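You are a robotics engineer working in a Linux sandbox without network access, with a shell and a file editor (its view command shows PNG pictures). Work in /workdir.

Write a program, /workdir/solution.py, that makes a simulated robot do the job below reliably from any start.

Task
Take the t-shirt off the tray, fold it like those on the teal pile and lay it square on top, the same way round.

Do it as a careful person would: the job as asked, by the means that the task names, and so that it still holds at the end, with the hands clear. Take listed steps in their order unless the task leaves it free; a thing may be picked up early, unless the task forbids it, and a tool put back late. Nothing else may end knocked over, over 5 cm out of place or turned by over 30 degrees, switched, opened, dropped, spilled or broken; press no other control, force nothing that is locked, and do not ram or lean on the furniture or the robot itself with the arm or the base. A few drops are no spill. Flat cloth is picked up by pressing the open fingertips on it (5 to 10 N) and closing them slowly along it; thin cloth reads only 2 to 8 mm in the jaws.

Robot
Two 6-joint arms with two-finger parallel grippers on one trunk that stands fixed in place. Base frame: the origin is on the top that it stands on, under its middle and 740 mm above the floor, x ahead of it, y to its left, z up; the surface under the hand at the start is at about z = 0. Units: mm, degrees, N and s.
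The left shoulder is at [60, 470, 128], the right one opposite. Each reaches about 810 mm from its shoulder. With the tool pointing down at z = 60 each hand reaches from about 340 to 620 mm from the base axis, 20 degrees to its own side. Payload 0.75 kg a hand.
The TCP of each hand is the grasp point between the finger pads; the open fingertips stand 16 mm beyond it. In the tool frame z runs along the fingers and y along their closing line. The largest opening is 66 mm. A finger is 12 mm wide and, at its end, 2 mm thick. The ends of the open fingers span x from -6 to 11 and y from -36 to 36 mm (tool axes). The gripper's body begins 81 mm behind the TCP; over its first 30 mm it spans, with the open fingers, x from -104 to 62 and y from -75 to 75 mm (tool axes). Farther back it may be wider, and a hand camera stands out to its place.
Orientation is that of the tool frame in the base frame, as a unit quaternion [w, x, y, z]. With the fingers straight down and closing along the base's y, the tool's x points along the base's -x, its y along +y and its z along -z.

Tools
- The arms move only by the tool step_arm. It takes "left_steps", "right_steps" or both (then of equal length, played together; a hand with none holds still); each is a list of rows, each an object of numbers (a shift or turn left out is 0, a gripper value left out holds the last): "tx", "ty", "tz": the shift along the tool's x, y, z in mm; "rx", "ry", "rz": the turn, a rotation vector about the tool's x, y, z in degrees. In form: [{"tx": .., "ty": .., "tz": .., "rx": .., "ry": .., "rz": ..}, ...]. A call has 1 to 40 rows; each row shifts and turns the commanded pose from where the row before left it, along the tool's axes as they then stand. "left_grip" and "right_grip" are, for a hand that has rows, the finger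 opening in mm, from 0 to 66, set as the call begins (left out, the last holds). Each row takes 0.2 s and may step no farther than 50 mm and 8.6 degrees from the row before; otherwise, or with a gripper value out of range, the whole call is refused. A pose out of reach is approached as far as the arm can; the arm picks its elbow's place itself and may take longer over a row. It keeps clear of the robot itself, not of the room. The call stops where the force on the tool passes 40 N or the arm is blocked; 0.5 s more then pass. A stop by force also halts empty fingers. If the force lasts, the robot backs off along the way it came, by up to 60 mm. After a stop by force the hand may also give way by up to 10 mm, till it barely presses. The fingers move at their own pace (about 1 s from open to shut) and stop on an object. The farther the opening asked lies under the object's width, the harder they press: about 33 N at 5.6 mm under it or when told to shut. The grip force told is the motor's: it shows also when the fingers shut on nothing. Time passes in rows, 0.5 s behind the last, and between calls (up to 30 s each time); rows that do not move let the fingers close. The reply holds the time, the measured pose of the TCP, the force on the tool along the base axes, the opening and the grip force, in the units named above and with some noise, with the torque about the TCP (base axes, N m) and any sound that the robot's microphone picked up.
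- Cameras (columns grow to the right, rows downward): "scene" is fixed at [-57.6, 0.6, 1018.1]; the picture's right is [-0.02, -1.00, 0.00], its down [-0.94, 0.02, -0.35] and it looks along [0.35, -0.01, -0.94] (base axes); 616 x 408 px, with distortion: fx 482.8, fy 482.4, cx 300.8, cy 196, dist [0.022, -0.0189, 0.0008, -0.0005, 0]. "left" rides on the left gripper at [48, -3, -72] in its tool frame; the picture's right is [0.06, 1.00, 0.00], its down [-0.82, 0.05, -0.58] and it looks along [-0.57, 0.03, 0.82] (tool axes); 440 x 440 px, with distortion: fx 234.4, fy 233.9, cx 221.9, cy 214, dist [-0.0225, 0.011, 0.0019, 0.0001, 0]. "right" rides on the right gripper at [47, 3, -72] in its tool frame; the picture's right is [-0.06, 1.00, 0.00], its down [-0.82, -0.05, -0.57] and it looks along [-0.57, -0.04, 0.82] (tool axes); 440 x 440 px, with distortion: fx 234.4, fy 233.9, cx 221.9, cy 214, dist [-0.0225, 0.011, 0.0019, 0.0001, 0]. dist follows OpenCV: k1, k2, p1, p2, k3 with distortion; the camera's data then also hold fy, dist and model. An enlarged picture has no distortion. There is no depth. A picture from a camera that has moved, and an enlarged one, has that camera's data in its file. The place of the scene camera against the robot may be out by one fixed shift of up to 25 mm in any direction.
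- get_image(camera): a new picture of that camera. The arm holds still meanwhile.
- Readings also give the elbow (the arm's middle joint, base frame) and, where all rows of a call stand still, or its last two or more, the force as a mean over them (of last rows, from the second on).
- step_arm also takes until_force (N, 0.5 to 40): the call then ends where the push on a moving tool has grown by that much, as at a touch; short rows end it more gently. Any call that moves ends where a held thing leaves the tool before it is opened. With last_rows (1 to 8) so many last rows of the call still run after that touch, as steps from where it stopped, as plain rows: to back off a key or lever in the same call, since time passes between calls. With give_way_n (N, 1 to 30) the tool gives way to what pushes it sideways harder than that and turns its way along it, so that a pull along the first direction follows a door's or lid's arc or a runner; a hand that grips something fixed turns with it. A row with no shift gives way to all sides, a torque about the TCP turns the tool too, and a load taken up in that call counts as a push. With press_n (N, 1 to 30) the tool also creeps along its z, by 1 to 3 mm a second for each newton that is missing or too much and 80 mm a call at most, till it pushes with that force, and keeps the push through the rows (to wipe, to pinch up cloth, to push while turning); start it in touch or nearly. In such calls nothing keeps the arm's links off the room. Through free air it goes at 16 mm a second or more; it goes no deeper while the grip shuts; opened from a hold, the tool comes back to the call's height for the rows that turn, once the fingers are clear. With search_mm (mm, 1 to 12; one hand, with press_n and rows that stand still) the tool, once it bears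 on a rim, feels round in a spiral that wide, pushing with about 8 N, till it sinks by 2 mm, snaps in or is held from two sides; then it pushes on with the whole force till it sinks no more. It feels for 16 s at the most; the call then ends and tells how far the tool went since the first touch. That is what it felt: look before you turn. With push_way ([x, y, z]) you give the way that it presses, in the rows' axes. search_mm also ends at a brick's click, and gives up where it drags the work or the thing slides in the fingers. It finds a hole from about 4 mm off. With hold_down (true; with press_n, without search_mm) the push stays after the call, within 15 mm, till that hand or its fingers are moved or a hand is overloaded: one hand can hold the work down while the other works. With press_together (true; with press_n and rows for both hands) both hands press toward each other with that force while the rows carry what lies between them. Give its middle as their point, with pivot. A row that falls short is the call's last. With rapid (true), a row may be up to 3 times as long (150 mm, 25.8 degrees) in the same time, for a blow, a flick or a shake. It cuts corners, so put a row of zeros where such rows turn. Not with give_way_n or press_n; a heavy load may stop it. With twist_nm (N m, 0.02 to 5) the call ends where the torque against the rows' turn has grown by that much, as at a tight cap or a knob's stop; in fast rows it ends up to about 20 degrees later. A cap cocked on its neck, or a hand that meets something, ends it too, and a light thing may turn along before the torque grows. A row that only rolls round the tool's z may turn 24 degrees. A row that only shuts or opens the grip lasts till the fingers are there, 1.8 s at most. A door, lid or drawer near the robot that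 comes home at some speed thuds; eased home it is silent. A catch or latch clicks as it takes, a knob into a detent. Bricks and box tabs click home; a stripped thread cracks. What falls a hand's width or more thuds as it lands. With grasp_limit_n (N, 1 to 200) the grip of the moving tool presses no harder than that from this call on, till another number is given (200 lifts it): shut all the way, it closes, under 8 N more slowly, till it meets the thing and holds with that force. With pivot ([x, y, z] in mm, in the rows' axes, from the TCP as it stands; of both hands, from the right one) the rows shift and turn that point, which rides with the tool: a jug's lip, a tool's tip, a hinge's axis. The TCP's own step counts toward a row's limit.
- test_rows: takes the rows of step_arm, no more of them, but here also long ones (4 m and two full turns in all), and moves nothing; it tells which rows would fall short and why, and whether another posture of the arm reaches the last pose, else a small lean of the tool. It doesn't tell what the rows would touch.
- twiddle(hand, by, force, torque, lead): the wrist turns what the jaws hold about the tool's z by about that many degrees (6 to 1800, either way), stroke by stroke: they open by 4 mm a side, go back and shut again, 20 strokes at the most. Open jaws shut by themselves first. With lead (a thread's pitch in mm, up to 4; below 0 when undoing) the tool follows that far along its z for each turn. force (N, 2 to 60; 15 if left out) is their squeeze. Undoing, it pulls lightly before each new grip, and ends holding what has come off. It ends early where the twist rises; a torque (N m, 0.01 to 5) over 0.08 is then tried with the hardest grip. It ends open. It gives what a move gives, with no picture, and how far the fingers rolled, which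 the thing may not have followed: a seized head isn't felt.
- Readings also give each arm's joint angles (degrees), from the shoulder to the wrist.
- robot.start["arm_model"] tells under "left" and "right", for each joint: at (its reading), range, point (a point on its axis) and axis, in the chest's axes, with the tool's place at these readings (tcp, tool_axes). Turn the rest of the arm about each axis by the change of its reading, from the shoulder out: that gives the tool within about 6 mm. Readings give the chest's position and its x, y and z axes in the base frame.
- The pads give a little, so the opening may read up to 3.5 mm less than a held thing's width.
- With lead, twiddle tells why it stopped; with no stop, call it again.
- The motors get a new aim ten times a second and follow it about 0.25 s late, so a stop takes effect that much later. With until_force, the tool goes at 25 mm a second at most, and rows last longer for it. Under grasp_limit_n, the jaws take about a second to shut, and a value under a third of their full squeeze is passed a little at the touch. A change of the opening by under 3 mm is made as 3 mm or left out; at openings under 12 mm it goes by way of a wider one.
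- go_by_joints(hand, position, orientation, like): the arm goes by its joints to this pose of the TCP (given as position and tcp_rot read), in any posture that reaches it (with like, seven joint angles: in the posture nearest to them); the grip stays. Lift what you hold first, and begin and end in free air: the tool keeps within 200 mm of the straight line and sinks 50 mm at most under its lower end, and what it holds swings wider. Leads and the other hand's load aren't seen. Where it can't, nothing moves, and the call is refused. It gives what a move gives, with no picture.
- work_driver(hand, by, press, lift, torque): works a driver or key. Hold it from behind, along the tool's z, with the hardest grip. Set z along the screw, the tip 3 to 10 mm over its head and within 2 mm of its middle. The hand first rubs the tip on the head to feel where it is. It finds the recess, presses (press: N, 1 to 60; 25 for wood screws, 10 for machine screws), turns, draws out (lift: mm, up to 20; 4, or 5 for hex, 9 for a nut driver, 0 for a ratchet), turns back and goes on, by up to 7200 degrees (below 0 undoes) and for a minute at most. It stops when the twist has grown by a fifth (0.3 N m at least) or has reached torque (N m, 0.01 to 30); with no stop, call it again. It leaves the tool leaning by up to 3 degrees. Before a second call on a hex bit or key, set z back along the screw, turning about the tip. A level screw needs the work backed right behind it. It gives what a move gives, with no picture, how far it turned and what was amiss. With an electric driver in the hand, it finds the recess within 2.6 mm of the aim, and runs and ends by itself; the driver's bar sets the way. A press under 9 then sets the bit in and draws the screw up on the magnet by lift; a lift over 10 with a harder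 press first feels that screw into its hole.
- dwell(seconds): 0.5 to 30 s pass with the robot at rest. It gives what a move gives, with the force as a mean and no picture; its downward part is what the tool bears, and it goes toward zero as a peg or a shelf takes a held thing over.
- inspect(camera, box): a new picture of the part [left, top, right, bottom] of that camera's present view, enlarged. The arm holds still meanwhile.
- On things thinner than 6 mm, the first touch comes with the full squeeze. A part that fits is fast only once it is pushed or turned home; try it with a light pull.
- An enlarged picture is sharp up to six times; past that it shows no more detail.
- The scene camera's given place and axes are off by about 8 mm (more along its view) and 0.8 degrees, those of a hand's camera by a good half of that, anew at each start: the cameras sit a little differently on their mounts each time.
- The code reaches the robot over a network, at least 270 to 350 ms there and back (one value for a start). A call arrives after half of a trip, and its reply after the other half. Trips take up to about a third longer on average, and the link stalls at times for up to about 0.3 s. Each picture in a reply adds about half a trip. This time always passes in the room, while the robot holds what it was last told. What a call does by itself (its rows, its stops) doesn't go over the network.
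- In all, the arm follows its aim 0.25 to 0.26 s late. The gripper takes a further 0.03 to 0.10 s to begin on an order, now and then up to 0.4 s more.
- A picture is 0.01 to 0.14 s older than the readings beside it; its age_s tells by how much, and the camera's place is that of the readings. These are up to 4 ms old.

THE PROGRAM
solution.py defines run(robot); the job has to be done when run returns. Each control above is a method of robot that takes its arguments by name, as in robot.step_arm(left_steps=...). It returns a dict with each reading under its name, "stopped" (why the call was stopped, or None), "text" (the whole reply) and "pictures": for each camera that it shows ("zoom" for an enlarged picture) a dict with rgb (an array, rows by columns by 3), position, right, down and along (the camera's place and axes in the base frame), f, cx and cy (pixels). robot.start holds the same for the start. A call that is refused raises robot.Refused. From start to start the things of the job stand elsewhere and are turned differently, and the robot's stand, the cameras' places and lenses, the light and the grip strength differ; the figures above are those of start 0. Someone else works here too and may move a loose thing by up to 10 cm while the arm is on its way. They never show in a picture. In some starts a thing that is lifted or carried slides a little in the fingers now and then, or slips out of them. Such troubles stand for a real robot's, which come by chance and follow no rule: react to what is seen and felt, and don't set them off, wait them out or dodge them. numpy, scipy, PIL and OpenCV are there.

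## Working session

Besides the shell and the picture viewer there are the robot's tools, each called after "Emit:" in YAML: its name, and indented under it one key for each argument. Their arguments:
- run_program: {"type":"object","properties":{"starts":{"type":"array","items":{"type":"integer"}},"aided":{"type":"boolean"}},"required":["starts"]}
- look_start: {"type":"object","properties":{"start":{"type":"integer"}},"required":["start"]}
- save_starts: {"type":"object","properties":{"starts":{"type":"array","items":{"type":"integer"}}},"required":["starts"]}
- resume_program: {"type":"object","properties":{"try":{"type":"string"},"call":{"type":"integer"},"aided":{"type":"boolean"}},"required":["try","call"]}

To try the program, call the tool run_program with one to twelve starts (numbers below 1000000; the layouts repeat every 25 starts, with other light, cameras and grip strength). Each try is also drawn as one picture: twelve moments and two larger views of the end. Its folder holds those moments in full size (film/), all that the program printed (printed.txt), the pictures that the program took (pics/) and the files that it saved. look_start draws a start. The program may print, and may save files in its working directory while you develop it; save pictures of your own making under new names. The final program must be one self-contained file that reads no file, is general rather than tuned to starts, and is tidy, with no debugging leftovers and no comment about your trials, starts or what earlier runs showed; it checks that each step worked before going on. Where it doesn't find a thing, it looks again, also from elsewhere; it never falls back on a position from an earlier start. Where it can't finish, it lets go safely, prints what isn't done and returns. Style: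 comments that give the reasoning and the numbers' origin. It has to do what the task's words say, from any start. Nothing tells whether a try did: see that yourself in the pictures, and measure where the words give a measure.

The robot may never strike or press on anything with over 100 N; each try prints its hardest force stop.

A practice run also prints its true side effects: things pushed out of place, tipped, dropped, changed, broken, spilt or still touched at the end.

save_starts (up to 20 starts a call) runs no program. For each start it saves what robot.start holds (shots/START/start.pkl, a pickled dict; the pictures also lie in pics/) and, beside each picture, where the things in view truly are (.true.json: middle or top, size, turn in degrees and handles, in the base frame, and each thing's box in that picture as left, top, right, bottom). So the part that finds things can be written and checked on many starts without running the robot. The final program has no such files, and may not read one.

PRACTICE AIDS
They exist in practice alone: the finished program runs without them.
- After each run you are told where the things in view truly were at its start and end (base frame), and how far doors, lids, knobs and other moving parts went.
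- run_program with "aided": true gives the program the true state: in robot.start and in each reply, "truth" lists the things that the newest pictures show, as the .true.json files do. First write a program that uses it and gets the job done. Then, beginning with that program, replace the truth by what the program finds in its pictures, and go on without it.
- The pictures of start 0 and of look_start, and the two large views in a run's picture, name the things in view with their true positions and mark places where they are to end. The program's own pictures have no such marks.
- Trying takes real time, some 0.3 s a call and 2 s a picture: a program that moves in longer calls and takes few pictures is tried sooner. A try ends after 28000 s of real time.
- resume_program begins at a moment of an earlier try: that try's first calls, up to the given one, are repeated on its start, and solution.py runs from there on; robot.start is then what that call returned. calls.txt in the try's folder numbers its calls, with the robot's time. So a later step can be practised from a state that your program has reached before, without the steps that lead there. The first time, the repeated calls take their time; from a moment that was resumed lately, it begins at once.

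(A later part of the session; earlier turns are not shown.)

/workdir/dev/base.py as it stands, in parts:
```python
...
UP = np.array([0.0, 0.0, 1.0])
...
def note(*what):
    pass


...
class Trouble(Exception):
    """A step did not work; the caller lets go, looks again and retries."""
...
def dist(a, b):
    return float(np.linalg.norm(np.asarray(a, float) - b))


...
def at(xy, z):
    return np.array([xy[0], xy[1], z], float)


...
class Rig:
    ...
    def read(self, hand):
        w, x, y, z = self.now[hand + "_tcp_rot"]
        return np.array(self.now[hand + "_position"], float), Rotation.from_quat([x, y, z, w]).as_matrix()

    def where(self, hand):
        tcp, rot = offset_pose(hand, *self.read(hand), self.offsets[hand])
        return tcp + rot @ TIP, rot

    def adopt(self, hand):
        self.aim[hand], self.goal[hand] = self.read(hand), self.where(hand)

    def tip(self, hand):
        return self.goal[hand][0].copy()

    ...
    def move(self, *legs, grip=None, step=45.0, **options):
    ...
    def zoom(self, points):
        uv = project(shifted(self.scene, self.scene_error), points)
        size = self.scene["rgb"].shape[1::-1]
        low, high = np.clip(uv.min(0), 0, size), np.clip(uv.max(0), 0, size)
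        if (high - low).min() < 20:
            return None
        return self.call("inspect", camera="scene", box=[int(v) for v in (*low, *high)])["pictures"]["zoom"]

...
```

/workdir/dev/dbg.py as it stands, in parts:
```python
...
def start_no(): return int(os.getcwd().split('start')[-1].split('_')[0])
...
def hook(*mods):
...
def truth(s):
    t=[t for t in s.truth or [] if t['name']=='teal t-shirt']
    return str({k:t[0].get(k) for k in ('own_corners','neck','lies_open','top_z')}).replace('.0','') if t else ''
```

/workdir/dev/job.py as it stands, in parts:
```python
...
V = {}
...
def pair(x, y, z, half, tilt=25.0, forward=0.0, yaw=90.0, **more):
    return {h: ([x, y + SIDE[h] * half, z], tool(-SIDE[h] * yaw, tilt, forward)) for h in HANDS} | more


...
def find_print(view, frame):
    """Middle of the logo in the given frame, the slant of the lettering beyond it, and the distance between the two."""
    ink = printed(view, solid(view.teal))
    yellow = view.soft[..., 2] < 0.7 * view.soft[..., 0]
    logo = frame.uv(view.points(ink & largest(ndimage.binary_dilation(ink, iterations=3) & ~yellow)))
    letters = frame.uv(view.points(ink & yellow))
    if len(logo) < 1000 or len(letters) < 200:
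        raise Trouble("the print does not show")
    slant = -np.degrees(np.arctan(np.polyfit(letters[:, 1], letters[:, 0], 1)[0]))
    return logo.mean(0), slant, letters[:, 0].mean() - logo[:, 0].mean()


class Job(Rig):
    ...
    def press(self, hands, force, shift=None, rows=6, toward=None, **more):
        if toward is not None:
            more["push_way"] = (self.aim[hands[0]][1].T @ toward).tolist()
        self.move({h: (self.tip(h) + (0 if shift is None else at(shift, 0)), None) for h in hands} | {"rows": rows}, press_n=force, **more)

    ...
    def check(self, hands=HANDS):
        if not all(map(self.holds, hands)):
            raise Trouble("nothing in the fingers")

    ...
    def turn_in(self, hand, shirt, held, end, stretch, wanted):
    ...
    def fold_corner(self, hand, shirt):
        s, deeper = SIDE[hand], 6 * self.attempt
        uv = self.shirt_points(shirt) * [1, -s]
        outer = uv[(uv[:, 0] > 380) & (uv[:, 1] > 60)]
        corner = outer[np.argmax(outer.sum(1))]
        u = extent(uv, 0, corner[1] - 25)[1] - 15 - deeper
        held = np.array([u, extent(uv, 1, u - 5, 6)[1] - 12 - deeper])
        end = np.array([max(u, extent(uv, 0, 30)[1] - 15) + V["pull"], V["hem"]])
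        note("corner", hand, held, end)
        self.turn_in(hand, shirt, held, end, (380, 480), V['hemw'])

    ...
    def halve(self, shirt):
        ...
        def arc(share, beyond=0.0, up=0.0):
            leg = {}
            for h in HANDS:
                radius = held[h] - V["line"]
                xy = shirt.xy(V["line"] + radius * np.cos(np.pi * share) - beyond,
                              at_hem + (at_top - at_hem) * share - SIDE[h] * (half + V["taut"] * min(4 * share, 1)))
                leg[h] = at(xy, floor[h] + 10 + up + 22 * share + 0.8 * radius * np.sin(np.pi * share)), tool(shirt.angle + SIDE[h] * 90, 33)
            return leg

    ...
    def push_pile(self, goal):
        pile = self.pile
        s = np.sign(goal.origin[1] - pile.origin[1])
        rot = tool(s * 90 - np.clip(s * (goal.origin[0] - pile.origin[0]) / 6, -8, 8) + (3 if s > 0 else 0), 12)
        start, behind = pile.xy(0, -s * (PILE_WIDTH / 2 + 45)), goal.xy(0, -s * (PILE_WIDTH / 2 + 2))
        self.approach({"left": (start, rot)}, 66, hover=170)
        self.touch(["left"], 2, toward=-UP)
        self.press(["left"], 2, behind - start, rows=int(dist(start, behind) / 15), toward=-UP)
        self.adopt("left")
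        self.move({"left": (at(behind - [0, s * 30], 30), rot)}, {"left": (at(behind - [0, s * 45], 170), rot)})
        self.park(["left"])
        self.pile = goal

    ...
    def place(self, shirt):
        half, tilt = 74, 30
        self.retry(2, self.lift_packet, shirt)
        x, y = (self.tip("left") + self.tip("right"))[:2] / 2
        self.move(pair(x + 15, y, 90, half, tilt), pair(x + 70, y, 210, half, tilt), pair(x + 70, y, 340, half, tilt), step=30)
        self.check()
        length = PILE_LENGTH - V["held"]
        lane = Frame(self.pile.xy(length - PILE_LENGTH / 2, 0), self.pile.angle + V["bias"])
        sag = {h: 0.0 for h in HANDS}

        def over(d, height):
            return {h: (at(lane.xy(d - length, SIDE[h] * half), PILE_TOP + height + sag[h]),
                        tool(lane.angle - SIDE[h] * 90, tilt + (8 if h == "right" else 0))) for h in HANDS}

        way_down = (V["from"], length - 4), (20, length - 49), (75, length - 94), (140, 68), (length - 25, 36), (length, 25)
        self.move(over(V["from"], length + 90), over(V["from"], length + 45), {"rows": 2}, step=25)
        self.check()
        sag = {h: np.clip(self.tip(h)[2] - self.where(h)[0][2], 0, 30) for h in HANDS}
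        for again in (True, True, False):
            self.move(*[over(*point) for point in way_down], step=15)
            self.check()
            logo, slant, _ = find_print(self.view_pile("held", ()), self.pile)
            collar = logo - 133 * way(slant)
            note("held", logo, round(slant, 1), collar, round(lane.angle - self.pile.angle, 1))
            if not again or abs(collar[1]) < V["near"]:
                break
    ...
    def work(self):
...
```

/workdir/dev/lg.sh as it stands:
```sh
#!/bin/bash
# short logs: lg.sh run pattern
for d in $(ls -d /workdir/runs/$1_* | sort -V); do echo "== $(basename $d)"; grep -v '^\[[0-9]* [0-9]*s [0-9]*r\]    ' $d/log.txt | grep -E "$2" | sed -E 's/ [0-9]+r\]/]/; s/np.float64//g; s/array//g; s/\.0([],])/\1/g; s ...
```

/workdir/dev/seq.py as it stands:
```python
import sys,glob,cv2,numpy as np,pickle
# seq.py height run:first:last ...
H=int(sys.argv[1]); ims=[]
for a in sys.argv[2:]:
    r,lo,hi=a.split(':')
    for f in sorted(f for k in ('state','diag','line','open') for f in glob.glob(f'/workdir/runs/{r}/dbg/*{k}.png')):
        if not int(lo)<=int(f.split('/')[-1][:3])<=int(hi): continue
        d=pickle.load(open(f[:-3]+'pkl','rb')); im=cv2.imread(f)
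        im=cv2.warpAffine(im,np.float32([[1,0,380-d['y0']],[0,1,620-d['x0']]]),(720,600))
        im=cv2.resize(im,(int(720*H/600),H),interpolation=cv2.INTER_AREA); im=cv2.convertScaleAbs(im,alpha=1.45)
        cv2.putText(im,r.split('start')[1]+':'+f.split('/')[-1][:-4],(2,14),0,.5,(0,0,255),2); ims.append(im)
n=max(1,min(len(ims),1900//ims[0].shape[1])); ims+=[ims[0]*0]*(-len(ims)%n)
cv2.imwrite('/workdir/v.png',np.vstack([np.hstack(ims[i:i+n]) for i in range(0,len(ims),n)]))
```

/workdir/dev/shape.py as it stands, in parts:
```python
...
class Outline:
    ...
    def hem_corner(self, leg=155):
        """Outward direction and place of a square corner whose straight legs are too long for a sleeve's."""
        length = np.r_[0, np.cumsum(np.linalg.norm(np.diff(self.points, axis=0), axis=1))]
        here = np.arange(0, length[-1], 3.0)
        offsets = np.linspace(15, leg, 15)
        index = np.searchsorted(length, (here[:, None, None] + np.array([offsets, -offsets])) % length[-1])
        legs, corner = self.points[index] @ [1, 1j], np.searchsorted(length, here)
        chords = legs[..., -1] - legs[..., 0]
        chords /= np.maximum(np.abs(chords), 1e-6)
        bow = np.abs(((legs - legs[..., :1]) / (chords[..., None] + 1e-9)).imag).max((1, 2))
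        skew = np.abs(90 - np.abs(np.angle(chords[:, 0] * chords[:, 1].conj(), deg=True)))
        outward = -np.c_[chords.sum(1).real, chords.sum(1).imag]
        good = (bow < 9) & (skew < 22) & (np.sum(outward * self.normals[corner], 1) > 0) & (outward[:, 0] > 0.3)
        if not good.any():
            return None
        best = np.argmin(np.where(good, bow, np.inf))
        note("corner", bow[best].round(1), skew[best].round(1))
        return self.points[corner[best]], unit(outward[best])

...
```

View /workdir/v.png

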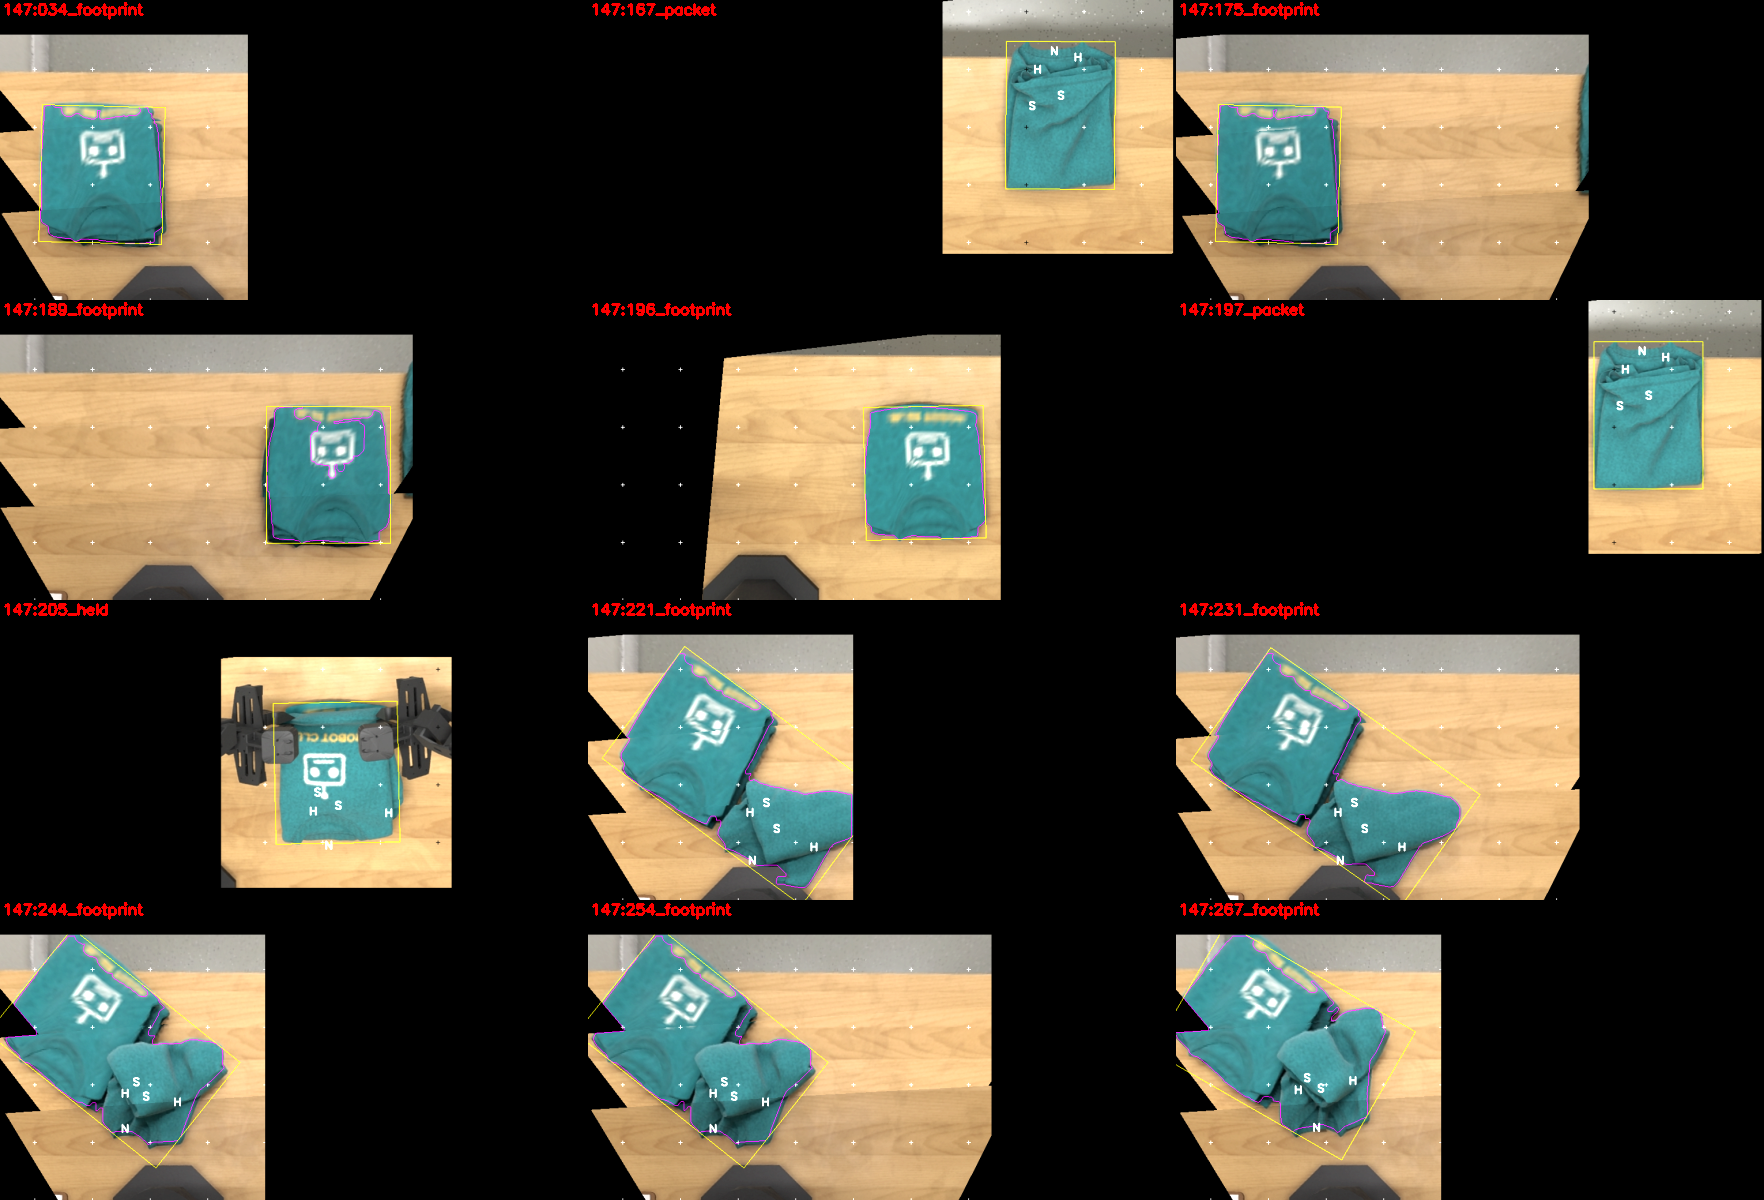

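```bash
cd /workdir; nproc; for k in 137 139 140 141 143 145; do echo == $k; awk '/footprint/{c++} {print}' runs/035_start$k/log.txt | grep -E '^\[[0-9]+ [0-9]+s [0-9]+r\]    l \[ ?3[0-9][0-9]\.[0-9]* +-?[0-9.]+ +[0-9.]+ ?\] F[^r]*g6[56]' | awk '{print}' | sed -E 's/ [0-9]+r\]/]/; s/stops so.*//' | tail -14 | awk -F'[][]' '{split($4,a," "); if (a[3]<40) print}' | cut -c1-90; done
```

```text
2
== 137
[146 353s]    l [306.7 745.5  14.1] F[0.9 1.4 3.1] g65.8/0
[147 356s]    l [307.  745.9   6.7] F[1.4 1.4 2.8] g65.8/0
[148 358s]    l [307.  745.9   5.8] F[0.2 3.6 9.8] g65.3/0
[149 364s]    l [305.2 309.7   5.3] F[-6.3  5.6  5.3] g65.8/0
[171 430s]    l [309.7  44.4  14.7] F[ 1.6 -2.4  2.7] g65.8/0
[172 432s]    l [309.3  44.    3. ] F[ 2.5 -3.1 10.1] g65.8/0
[173 439s]    l [309.8 472.7   4.1] F[ 3.4 -1.8  1.1] g66.0/0
== 139
[143 338s]    l [313.7 738.4  14.6] F[1.1 1.2 3.1] g66.0/0
[144 340s]    l [313.6 738.5   6.6] F[1.3 0.7 3.1] g66.0/0
[145 342s]    l [313.7 738.3   1.8] F[1.8 1.4 3.6] g66.0/0
[146 349s]    l [309.  336.    1.8] F[ 0.7 -1.9 -0.8] g66.0/0 
[157 373s]    l [312.1 375.7  19.5] F[ 0.7 -0.5  3.7] g66.0/0 
[158 376s]    l [311.5 375.7  13.7] F[ 1.2 -0.5  3.2] g66.0/0 
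[159 378s]    l [311.2 375.   10.1] F[ 1.2 -0.3  2.8] g66.0/0 
[160 380s]    l [307.6 294.3   3.5] F[-5.1  4.4  2. ] g66.0/0 
[183 448s]    l [310.1  25.9  10.9] F[ 1.5 -2.3  2.5] g65.8/0 
[184 451s]    l [310.1  25.7   2.2] F[ 4.1 -7.4 12.6] g65.8/0 
[185 458s]    l [310.5 470.1   0.3] F[ 6.7 -4.   0. ] g65.8/0 
== 140
[146 354s]    l [311.5 737.7  17.4] F[0.1 1.2 3.2] g65.5/0
[147 356s]    l [311.4 737.4  10. ] F[ 0.6 -0.1  2.9] g65.5/0
[148 358s]    l [311.7 737.9   5.7] F[0.1 0.6 3.7] g65.5/0
[149 365s]    l [310.7 290.3   2.2] F[-5.2  7.6  7.5] g65.5/0
[170 433s]    l [321.6  20.8  12. ] F[ 0.8 -1.6  2.8] g66.0/0
[171 435s]    l [321.5  21.    2.2] F[ 0.1 -0.6 10.9] g66.0/0
[172 442s]    l [313.7 468.    5.6] F[ 6.9 -5.3  1.3] g66.0/0
== 141
[141 353s]    l [322.9 739.4  10.3] F[0.9 1.4 1.9] g66.0/0
[142 355s]    l [323.1 739.4   3.7] F[0.1 1.2 7.2] g66.0/0
[143 362s]    l [316.2 297.7   2.8] F[-4.9  4.2  1.6] g66.0/0
[166 429s]    l [315.7  31.7  14.1] F[ 1.3 -1.3  2.7] g65.6/0
[167 431s]    l [315.6  31.2   3.4] F[ 0.  -1.1  7.4] g65.6/0
[168 438s]    l [318.3 472.6   3.1] F[ 3.1 -6.1  2.4] g65.8/0
== 143
[143 352s]    l [318.  739.5  15.2] F[2.1 2.8 3.1] g65.5/0
[144 354s]    l [317.7 739.7   6.9] F[0.2 2.  3.8] g65.5/0
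[145 357s]    l [317.8 740.2   4.3] F[0.3 0.4 7.6] g65.1/0
[146 363s]    l [313.8 303.7   4.2] F[-6.5  8.5  6.3] g65.5/0
[168 428s]    l [346.   36.9  12.6] F[ 1.2 -2.8  2.1] g65.9/0
[169 430s]    l [345.8  37.6   4.4] F[-0.9  1.9  8. ] g65.9/0
[170 437s]    l [318.7 471.7   4.3] F[ 7.4 -2.7 -1.1] g65.9/0
== 145
[186 496s]    l [322.4 732.7  13.6] F[1.8 2.2 3.7] g66.0/0
[187 498s]    l [321.9 732.8   5.5] F[1.7 1.5 3.1] g66.0/0
[188 500s]    l [321.9 732.7   3.3] F[-1.2  0.9  8.4] g65.8/0
[189 507s]    l [313.4 301.8   3.8] F[-6.1  6.6  4.4] g66.0/0
[212 575s]    l [328.3  32.8  12.8] F[ 1.7 -2.5  2.6] g65.8/0
[213 577s]    l [328.4  32.6   2.8] F[ 0.   0.8 10.4] g65.6/0
[214 584s]    l [322.5 463.5   3. ] F[ 6.1 -7.7  5.1] g65.8/0
```

```bash
cd /workdir; python3 dev/seq.py 200 035_start136:0:300 035_start138:0:140 035_start145:0:130 035_start147:0:120; dev/lg.sh 035 'flatten|diag|grip\?|hem fit|TROUBLE spread|laid' 130 | sed -n '/start136/,/start137/p;/start138/,/start139/p'
```

```text
== 035_start136
[59 112s] flatten [] 50342 print 55
[59 112s] hem fit 0.4 91
[80 168s] grip? 0.5 0.8 True
[80 168s] diag right diagonal
[98 212s] grip? 0.4 0.7 True
[98 212s] diag right hem
[119 266s] flatten ['hem'] 136762 print 3733
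[119 266s] hem fit 0.4 89
[140 324s] grip? 0.6 0.6 True
[140 324s] diag right hem
[161 379s] flatten ['hem', 'hem'] 136387 print 0
[161 379s] laid [519.6 -96.1] 175.1 [441.6 438.4 437.7] 320 153 31
[161 379s] hem fit 0.7 177
[182 434s] grip? 0.4 0.5 False
[182 434s] diag left sleeves
[200 483s] flatten ['hem', 'hem', 'sleeves'] 71150 print 0
[200 483s] hem fit 0.5 97
[221 548s] grip? 0.4 0.7 False
[221 548s] diag right diagonal
[228 573s] TROUBLE spread_out stopped in row 22 (left hand): the held thing left the tool; the commanded pose is now the measured 
[243 608s] flatten ['hem', 'hem', 'sleeves', 'missed'] 54344 print 0
[243 608s] hem fit 0.4 -77
[265 669s] grip? 0.4 0.8 False
[265 669s] diag left diagonal
[271 689s] TROUBLE spread_out stopped in row 23 (right hand): the held thing left the tool; the commanded pose is now the measured
[285 714s] flatten ['hem', 'hem', 'sleeves', 'missed', 'missed'] 85812 print 2042
== 035_start137
== 035_start138
[52 98s] flatten [] 45971 print 28
[52 98s] hem fit 0.4 85
[63 134s] grip? 0.3 0.6 True
[63 134s] diag right hem
[75 169s] flatten ['hem'] 149135 print 3073
[75 169s] hem fit 0.6 95
[86 201s] flatten ['hem', 'hem'] 138344 print 0
[86 201s] laid [ 493.1 -109.3] 173.3 [435.5 433.8 419.6] 173 141 60
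[86 201s] hem fit 0.6 178
[97 241s] grip? 0.4 0.8 False
[97 241s] diag left sleeves
[107 270s] flatten ['hem', 'hem', 'sleeves'] 135471 print 0
[107 270s] hem fit 0.8 174
[117 304s] flatten ['hem', 'hem', 'sleeves', 'hem'] 169577 print 0
[117 304s] laid [553.4 -37.5] -178.6 [482.3 479.8 480.3] 346 236 13
[126 328s] flatten ['hem', 'hem', 'sleeves', 'hem', 'sleeves'] 144133 print 0
[126 328s] hem fit 0.9 -180
== 035_start139
```

View /workdir/v.png

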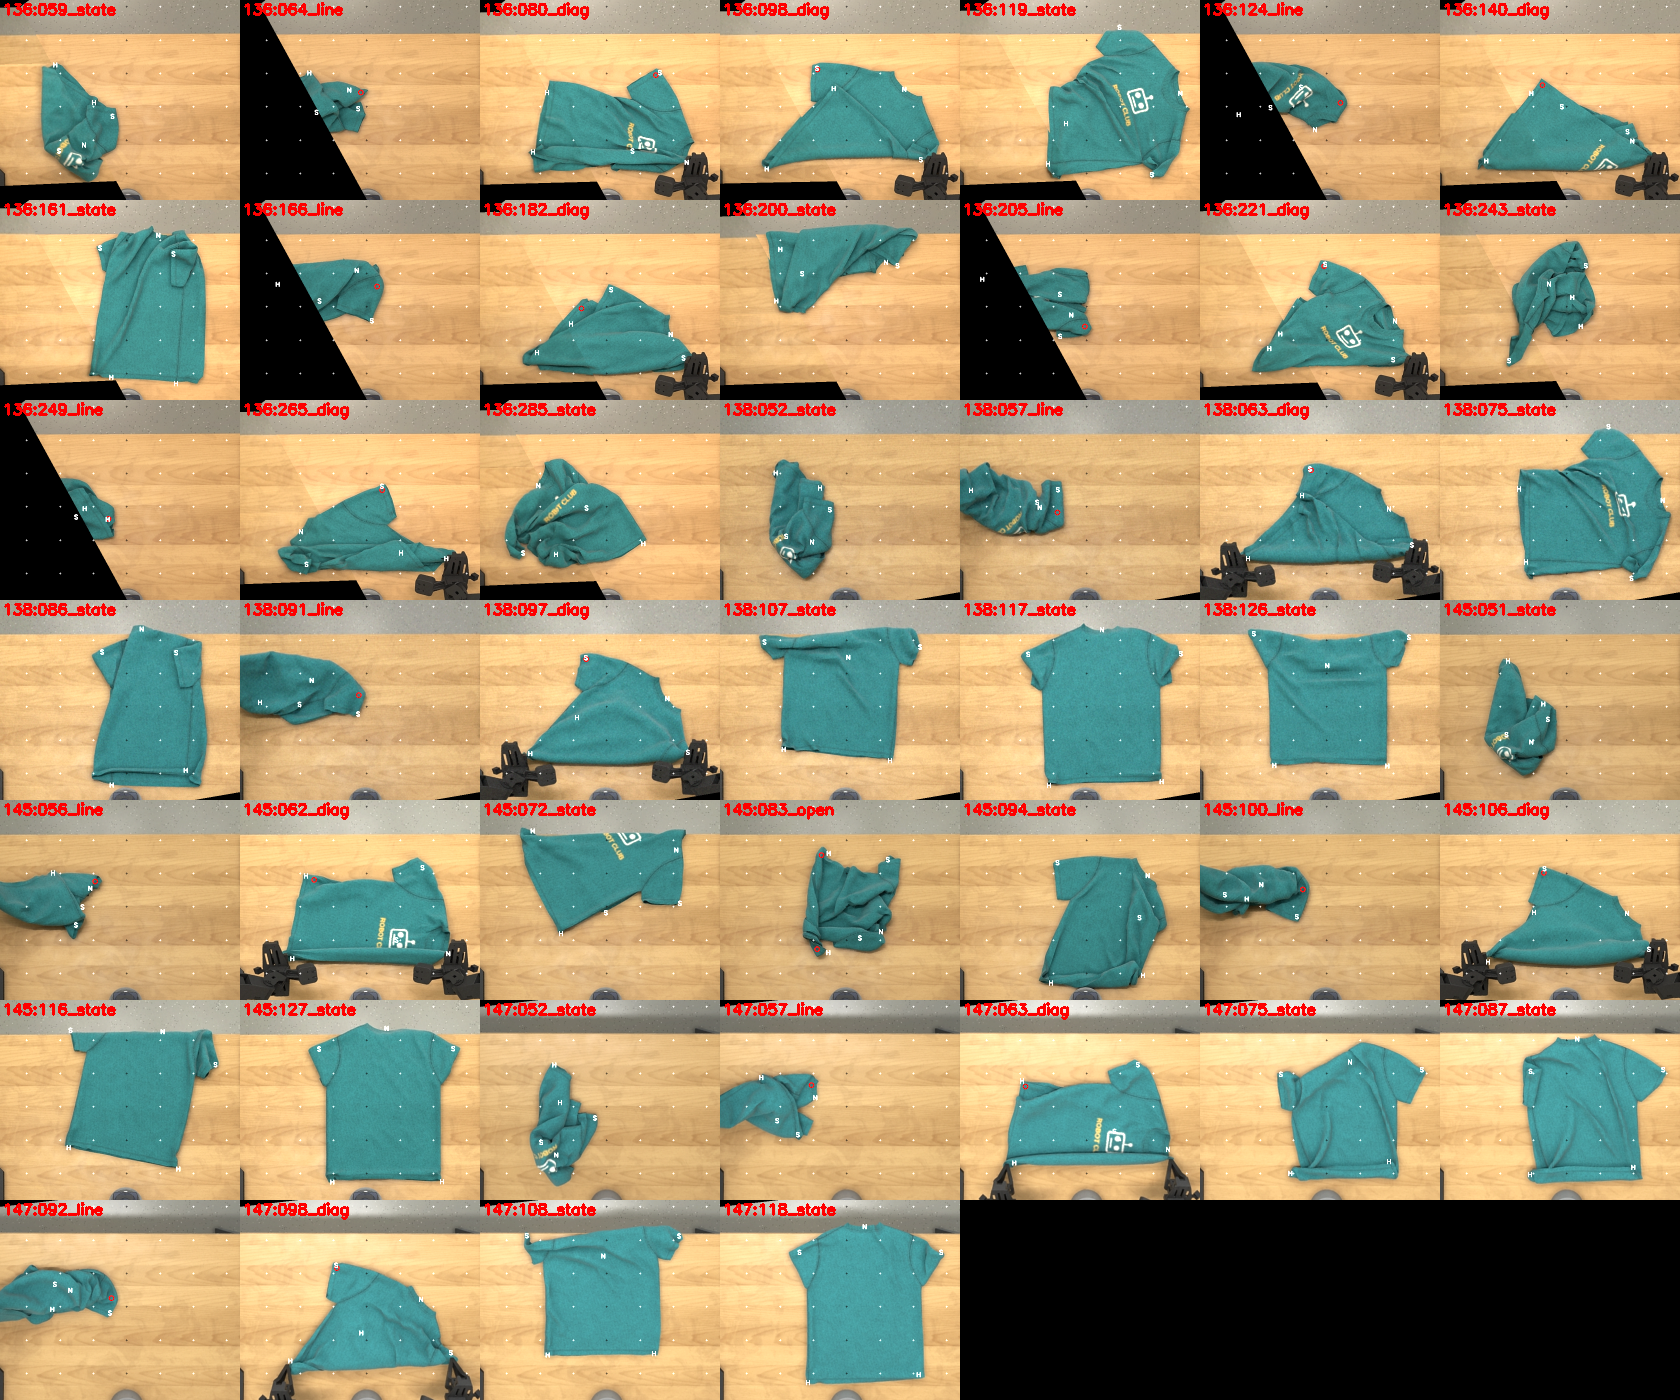

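```bash
cd /workdir; python3 - <<'E'
import re
p='dev/job.py'; s=open(p).read()
def rep(a,b):
    global s
    assert s.count(a)==1,(a,s.count(a)); s=s.replace(a,b)
rep("""        self.press(["left"], 2, behind - start, rows=int(dist(start, behind) / 15), toward=-UP)
        self.adopt("left")
""","""        self.adopt("left")
        z = self.tip("left")[2] + V["skim"]
        self.move({"left": (at(start, z), rot)}, {"left": (at(behind, z), rot)}, step=15)
""")
rep("""self.turn_in(hand, shirt, held, end, (380, 480), V['hemw'])""","""self.turn_in(hand, shirt, held, end, (420, 480), V['hemw'])""")
rep("""(half + V["taut"] * min(4 * share, 1)))""","""(half + (V["taut"] * min(4 * share, 1) if not V["slack"] else np.interp(share, [0, 0.25, 0.6, 0.875, 1], [0, 6, 6, -V["slack"], 9]))))""")
rep("""    if len(logo) < 1000 or len(letters) < 200:
        raise Trouble("the print does not show")
""","""    if len(logo) < 1000:
        raise Trouble("the print does not show")
    if len(letters) < 200 or np.ptp(letters[:, 1]) < 70:
        return logo.mean(0), 0.0, 0.0
""")
rep("""        self.move(pair(x + 15, y, 90, half, tilt), pair(x + 70, y, 210, half, tilt), pair(x + 70, y, 340, half, tilt), step=30)
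        self.check()
""","""        self.move(pair(x + 15, y, 90, half, tilt), pair(x + 70, y, 210, half, tilt), pair(x + 70, y, 340, half, tilt), step=30)
        self.check()
        self.peek("lifted")
""")
rep("""        self.move(over(V["from"], length + 90), over(V["from"], length + 45), {"rows": 2}, step=25)
        self.check()
""","""        self.move(over(V["from"], length + 90), {"rows": 2}, step=25)
        self.peek("across")
        self.move(over(V["from"], length + 45), {"rows": 2}, step=25)
        self.check()
        self.peek("low")
""")
open(p,'w').write(s)
E
cat > solution.py <<'E'
import os,sys,traceback,json,glob; sys.path.insert(0,'/workdir/dev')
import base,shape,job,dbg
from job import *
dbg.hook(base,shape,job)
def run(robot):
    try: go(robot)
    except Exception: dbg.note(traceback.format_exc()[-700:])
def go(robot):
    k=dbg.start_no()%12
    V.update(order=('sleeve','corner'),pull=3,span=5,hem=[10,24][k%2],hemw=[84,89][k%2],slack=[0,14][k//2%2],top=112,topw=105,bias=4,near=10,half=21,taut=6,line=263,held=24,tries=5,rounds=5,skim=4,**{'from':-25})
    j=Job(robot); dbg.note(V)
    judge,stack,strip=j.judge,j.fold_and_stack,j.check_strip
    def peek(name):
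        c=(j.tip('left')+j.tip('right'))/2
        cam=j.zoom([[c[0]+a,c[1]+b,z] for a in (-120,120) for b in (-150,150) for z in (40,c[2])])
        cv2.imwrite(f'dbg/{j.n:03d}_{name}.jpg',cam['rgb'][:,:,::-1])
        dbg.note('PEEK',name,j.where('left')[0],j.where('right')[0],dbg.truth(j))
    j.peek=peek
    def judged():
        try: judge()
        finally:
            dbg.note('TS',[t for t in j.truth if t['name']=='teal t-shirt'],[(t['centre'],t['yaw']) for t in j.truth if 'folded' in t['name']]); dbg.note('CK placed',j.n)
        dbg.note('GOOD')
    def fold_and_stack():
        if j.now['clock']>250: return
        dbg.note('ROUND',j.attempt); stack()
    def check_strip(shirt):
        j.strict=False; strip(shirt)
    fl=j.find_shirt
    def find_shirt():
        if j.now['clock']>345: raise RuntimeError('late')
        return fl()
    j.judge,j.fold_and_stack,j.check_strip,j.find_shirt=judged,fold_and_stack,check_strip,find_shirt
    j.return_tray=lambda:None
    rp=j.return_pile
    j.return_pile=lambda:rp() if j.now['clock']<480 and j.attempt==0 else None
    j.work(); dbg.note('END')
E
cat dev/t6.py; cp dev/job.py dev/job_036.py
```

```text
from mock import *
import os; os.chdir('/tmp/mock_start21'); open('log.txt','w')
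import job,shape,dbg; from job import *
dbg.hook(base,shape,job)
base.fingertip_pixel=lambda cam,tcp,rot: project(cam,tcp+rot@TIP)
V.update(order=('corner','sleeve'),low=10,roll=20,pull=0,hem=45,hemw=95,topw=101,top=125,across=True,bias=3,near=8,cross=105,sag=1,span=8,lift=620,wanted=(103,98),half=16,taut=5,line=256,scoop=(35,46,8),held=24,tries=6,**{'from':-40})
D='/workdir/runs/024_start21/dbg/'
m=Mock(int(sys.argv[1])); j=Job(m); j.calibrate(); j.attempt=0
def scene(*p,pile=(10,420)):
    m.clear(); m.put(D+'135_pile.pkl',pile); [m.put(x) for x in p]
scene(D+'025_heap.pkl'); j.find_pile(); j.lift_heap(25)
scene(D+'042_state.pkl'); m.tray(265,-170); j.clear_tray()
def once(done):
    view,mask=j.find_shirt(); fu=printed(view,mask).sum()>500; print(j.spread_out(view,mask,measure_laid(view.points(mask)) if done and not fu else None,fu,done))
scene(D+'042_state.pkl'); once([])
scene('/workdir/runs/025_start21/dbg/082_diag.pkl'); print(j.shake_out(([300,100],0)))
scene('/workdir/runs/024_start7/dbg/080_diag.pkl'); print(j.shake_out(([300,100],0)))
scene(D+'055_diag.pkl'); print(j.shake_out(([300,100],0)))
scene(D+'067_state.pkl'); once([])
scene(D+'078_state.pkl'); once(['hem'])
scene('/workdir/runs/031_start115/dbg/235_state.pkl'); rl=j.release; j.release=lambda *a,**k:(rl(*a,**k),scene(),m.put('/workdir/runs/031_start121/dbg/181_state.pkl',(-70,-130))); once(['hem']); j.release=rl
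scene(D+'078_state.pkl')
fs,hv=j.fold_sleeve,j.halve
def a(*x):
    fs(*x)
    if x[0]=='right': scene(); m.put(D+'119_side.pkl',(0,30))
def b(*x): hv(*x); scene(); m.put(D+'128_packet.pkl',(0,30))
j.fold_sleeve,j.halve=a,b
j.flatten=lambda: measure_laid((lambda v,m:v.points(m))(*j.find_shirt()))
j.strict=False; sh=j.flatten(); j.fold(sh)
pp=j.push_pile
def c(g): pp(g); scene(pile=(10,int(g.origin[1]-162))); m.put(D+'128_packet.pkl',(0,30)) if g.origin[1]<400 else 0
j.push_pile=c
j.fetch_pile(); vp=j.view_pile; j.view_pile=lambda *a:(m.clear(),m.put(D+'147_placed.pkl',(10,30)),vp(*a))[-1]; j.place(sh); m.clear(); m.put(D+'147_placed.pkl',(10,30)); j.retry(1,lambda:None);
try: j.judge()
except Trouble as e: print(e)
co=j.carry_off; j.carry_off=lambda *a:(co(*a),m.put(D+'025_heap.pkl')); j.clear_pile(); j.retry(1,j.return_pile)
m.tray(265,-170); j.return_tray()
```

```bash
cd /workdir/dev; sed -i "s/^V.update(order.*/V.update(order=('sleeve','corner'),pull=3,span=5,hem=10,hemw=84,slack=14,top=112,topw=105,bias=4,near=10,half=21,taut=6,line=263,held=24,tries=5,rounds=5,skim=4,**{'from':-25}); Job.peek=lambda *a:0/" t6.py; timeout 500 python3 t6.py 21 2>&1 | tail -12; cd ..; python3 - <<'E'
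import glob,re,pickle,numpy as np
for r in sorted(glob.glob('/workdir/runs/03[1-5]_*')):
    L=[l for l in open(r+'/log.txt') if re.search(r'\] (grip\?|diag|flatten|laid|corner \d|sleeve left|TROUBLE)',l)] if glob.glob(r+'/log.txt') else []
    for i,l in enumerate(L):
        if 'grip?' in l and 'True' in l:
            n=int(l[1:].split()[0]); out=[]
            for m in L[i+1:i+12]:
                t=m.split('] ',1)[1].strip()
                if t.startswith('flatten'): out.append('F%s/%s'%(t.split()[-3][:3],t.split()[-1]))
                elif t.startswith('diag'): out.append(t[5:])
                elif t.startswith('sleeve left'): out.append('FOLD'); break
            print(r[-12:],n,L[i-1].split('] ')[1].strip(),l.split('] ')[1].strip(),out)
E
```

```text
sleeves
shaken
hem
sleeves
hem
sleeves
hem
the shirt does not lie square on the pile
031_start112 124 corner 8.4 20.1 grip? 0.58 0.54 True ['left hem', 'F822/0', 'F124/3660', 'left hem', 'F119/4261', 'right sleeves', 'F121/0', 'F160/0']
031_start112 159 corner 4.7 13.5 grip? 0.56 0.63 True ['left hem', 'F119/4261', 'right sleeves', 'F121/0', 'F160/0', 'F145/0', 'F163/0']
031_start113 62 corner 6.8 6.9 grip? 0.57 0.75 True ['right sleeves', 'F116/4418', 'left sleeves', 'F142/0', 'F171/0', 'F139/0', 'F169/0']
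031_start114 129 corner 6.5 18.6 grip? 0.56 0.59 True ['left hem', 'F154/0', 'F573/0', 'F538/0', 'F428/0', 'right hem']
031_start114 189 corner 5.6 10.0 grip? 0.65 0.75 True ['right hem', 'F150/0', 'F150/0', 'F156/0', 'F142/0', 'F172/0']
031_start115 63 corner 3.6 3.8 grip? 0.55 0.86 True ['right diagonal', 'left sleeves', 'F138/0', 'F168/0', 'F851/0']
031_start115 221 corner 3.5 5.5 grip? 0.67 0.7 True ['None None', 'F121/0', 'F155/4070', 'left sleeves']
031_start116 80 corner 6.4 5.1 grip? 0.29 0.75 True ['left hem', 'F151/0', 'left sleeves', 'F141/0', 'F161/0', 'F147/0', 'F163/0']
031_start117 62 corner 3.7 3.2 grip? 0.51 0.74 True ['right sleeves', 'F117/4438', 'left sleeves', 'F134/0', 'F165/0', 'F493/2011', 'left sleeves']
031_start118 62 corner 7.8 6.1 grip? 0.52 0.73 True ['right hem', 'F135/0', 'F135/0', 'F144/0', 'left sleeves', 'F134/0', 'F164/0']
031_start119 197 corner 5.1 17.7 grip? 0.64 0.57 True ['left hem', 'F153/3876', 'right sleeves', 'F119/0', 'F163/0']
031_start121 123 corner 6.7 20.1 grip? 0.51 0.61 True ['left hem', 'F163/0', 'left sleeves', 'F383/0', 'left sleeves', 'F137/2739']
031_start122 141 corner 5.4 7.4 grip? 0.5 0.71 True ['right hem', 'F133/3884', 'right hem', 'F397/142', 'F418/0', 'F393/0']
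031_start122 165 corner 3.8 7.0 grip? 0.51 0.71 True ['right hem', 'F397/142', 'F418/0', 'F393/0', 'right hem', 'F153/3821']
031_start122 211 corner 8.6 16.5 grip? 0.51 0.62 True ['right hem', 'F153/3821', 'right hem', 'F143/0', 'left sleeves']
031_start122 235 corner 3.8 2.0 grip? 0.62 0.8 True ['right hem', 'F143/0', 'left sleeves']
031_start123 197 corner 4.7 6.6 grip? 0.68 0.7 True ['None None', 'F117/0', 'F165/3813', 'right sleeves', 'F461/429', 'left sleeves']
032_start129 214 corner 8.5 2.6 grip? 0.31 0.71 True ['right hem', 'F150/4076', 'right hem', 'F160/0', 'left sleeves', 'F140/0']
032_start129 237 corner 2.7 6.0 grip? 0.63 0.71 True ['right hem', 'F160/0', 'left sleeves', 'F140/0']
032_start132 63 corner 8.0 14.9 grip? 0.54 0.72 True ['right hem', 'F146/0', 'F143/0', 'F169/0']
035_start136 80 corner 6.5 1.0 grip? 0.57 0.88 True ['right diagonal', 'right hem', 'F136/3733', 'right hem', 'F136/0']
035_start136 98 corner 8.2 7.5 grip? 0.49 0.79 True ['right hem', 'F136/3733', 'right hem', 'F136/0', 'left sleeves', 'F711/0']
035_start136 140 corner 4.7 7.1 grip? 0.66 0.64 True ['right hem', 'F136/0', 'left sleeves', 'F711/0', 'right diagonal', 'F543/0']
035_start138 63 corner 7.7 3.8 grip? 0.34 0.66 True ['right hem', 'F149/3073', 'F138/0', 'left sleeves', 'F135/0', 'F169/0', 'F144/0']
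035_start142 62 corner 1.5 0.4 grip? 0.51 0.8 True ['right diagonal', 'F310/0', 'right hem', 'F586/427', 'F353/0']
035_start142 87 corner 6.0 0.4 grip? 0.33 0.72 True ['right hem', 'F586/427', 'F353/0', 'None None', 'F118/2003', 'F167/0', 'FOLD']
035_start142 118 corner 3.1 1.4 grip? 0.79 0.72 True ['None None', 'F118/2003', 'F167/0', 'FOLD']
035_start145 62 corner 6.0 6.3 grip? 0.59 0.74 True ['left sleeves', 'F102/731', 'F112/0', 'left sleeves', 'F136/0', 'F161/0', 'FOLD']
035_start145 106 corner 8.2 7.8 grip? 0.33 0.83 True ['left sleeves', 'F136/0', 'F161/0', 'FOLD']
035_start147 63 corner 4.2 8.7 grip? 0.57 0.76 True ['right hem', 'F125/0', 'F143/0', 'left sleeves', 'F135/0', 'F166/0', 'FOLD']
```

```bash
cd /workdir; sed -i 's/good = (bow < 9)/good = (bow < 7)/' dev/shape.py
```

```text
(no output)
```

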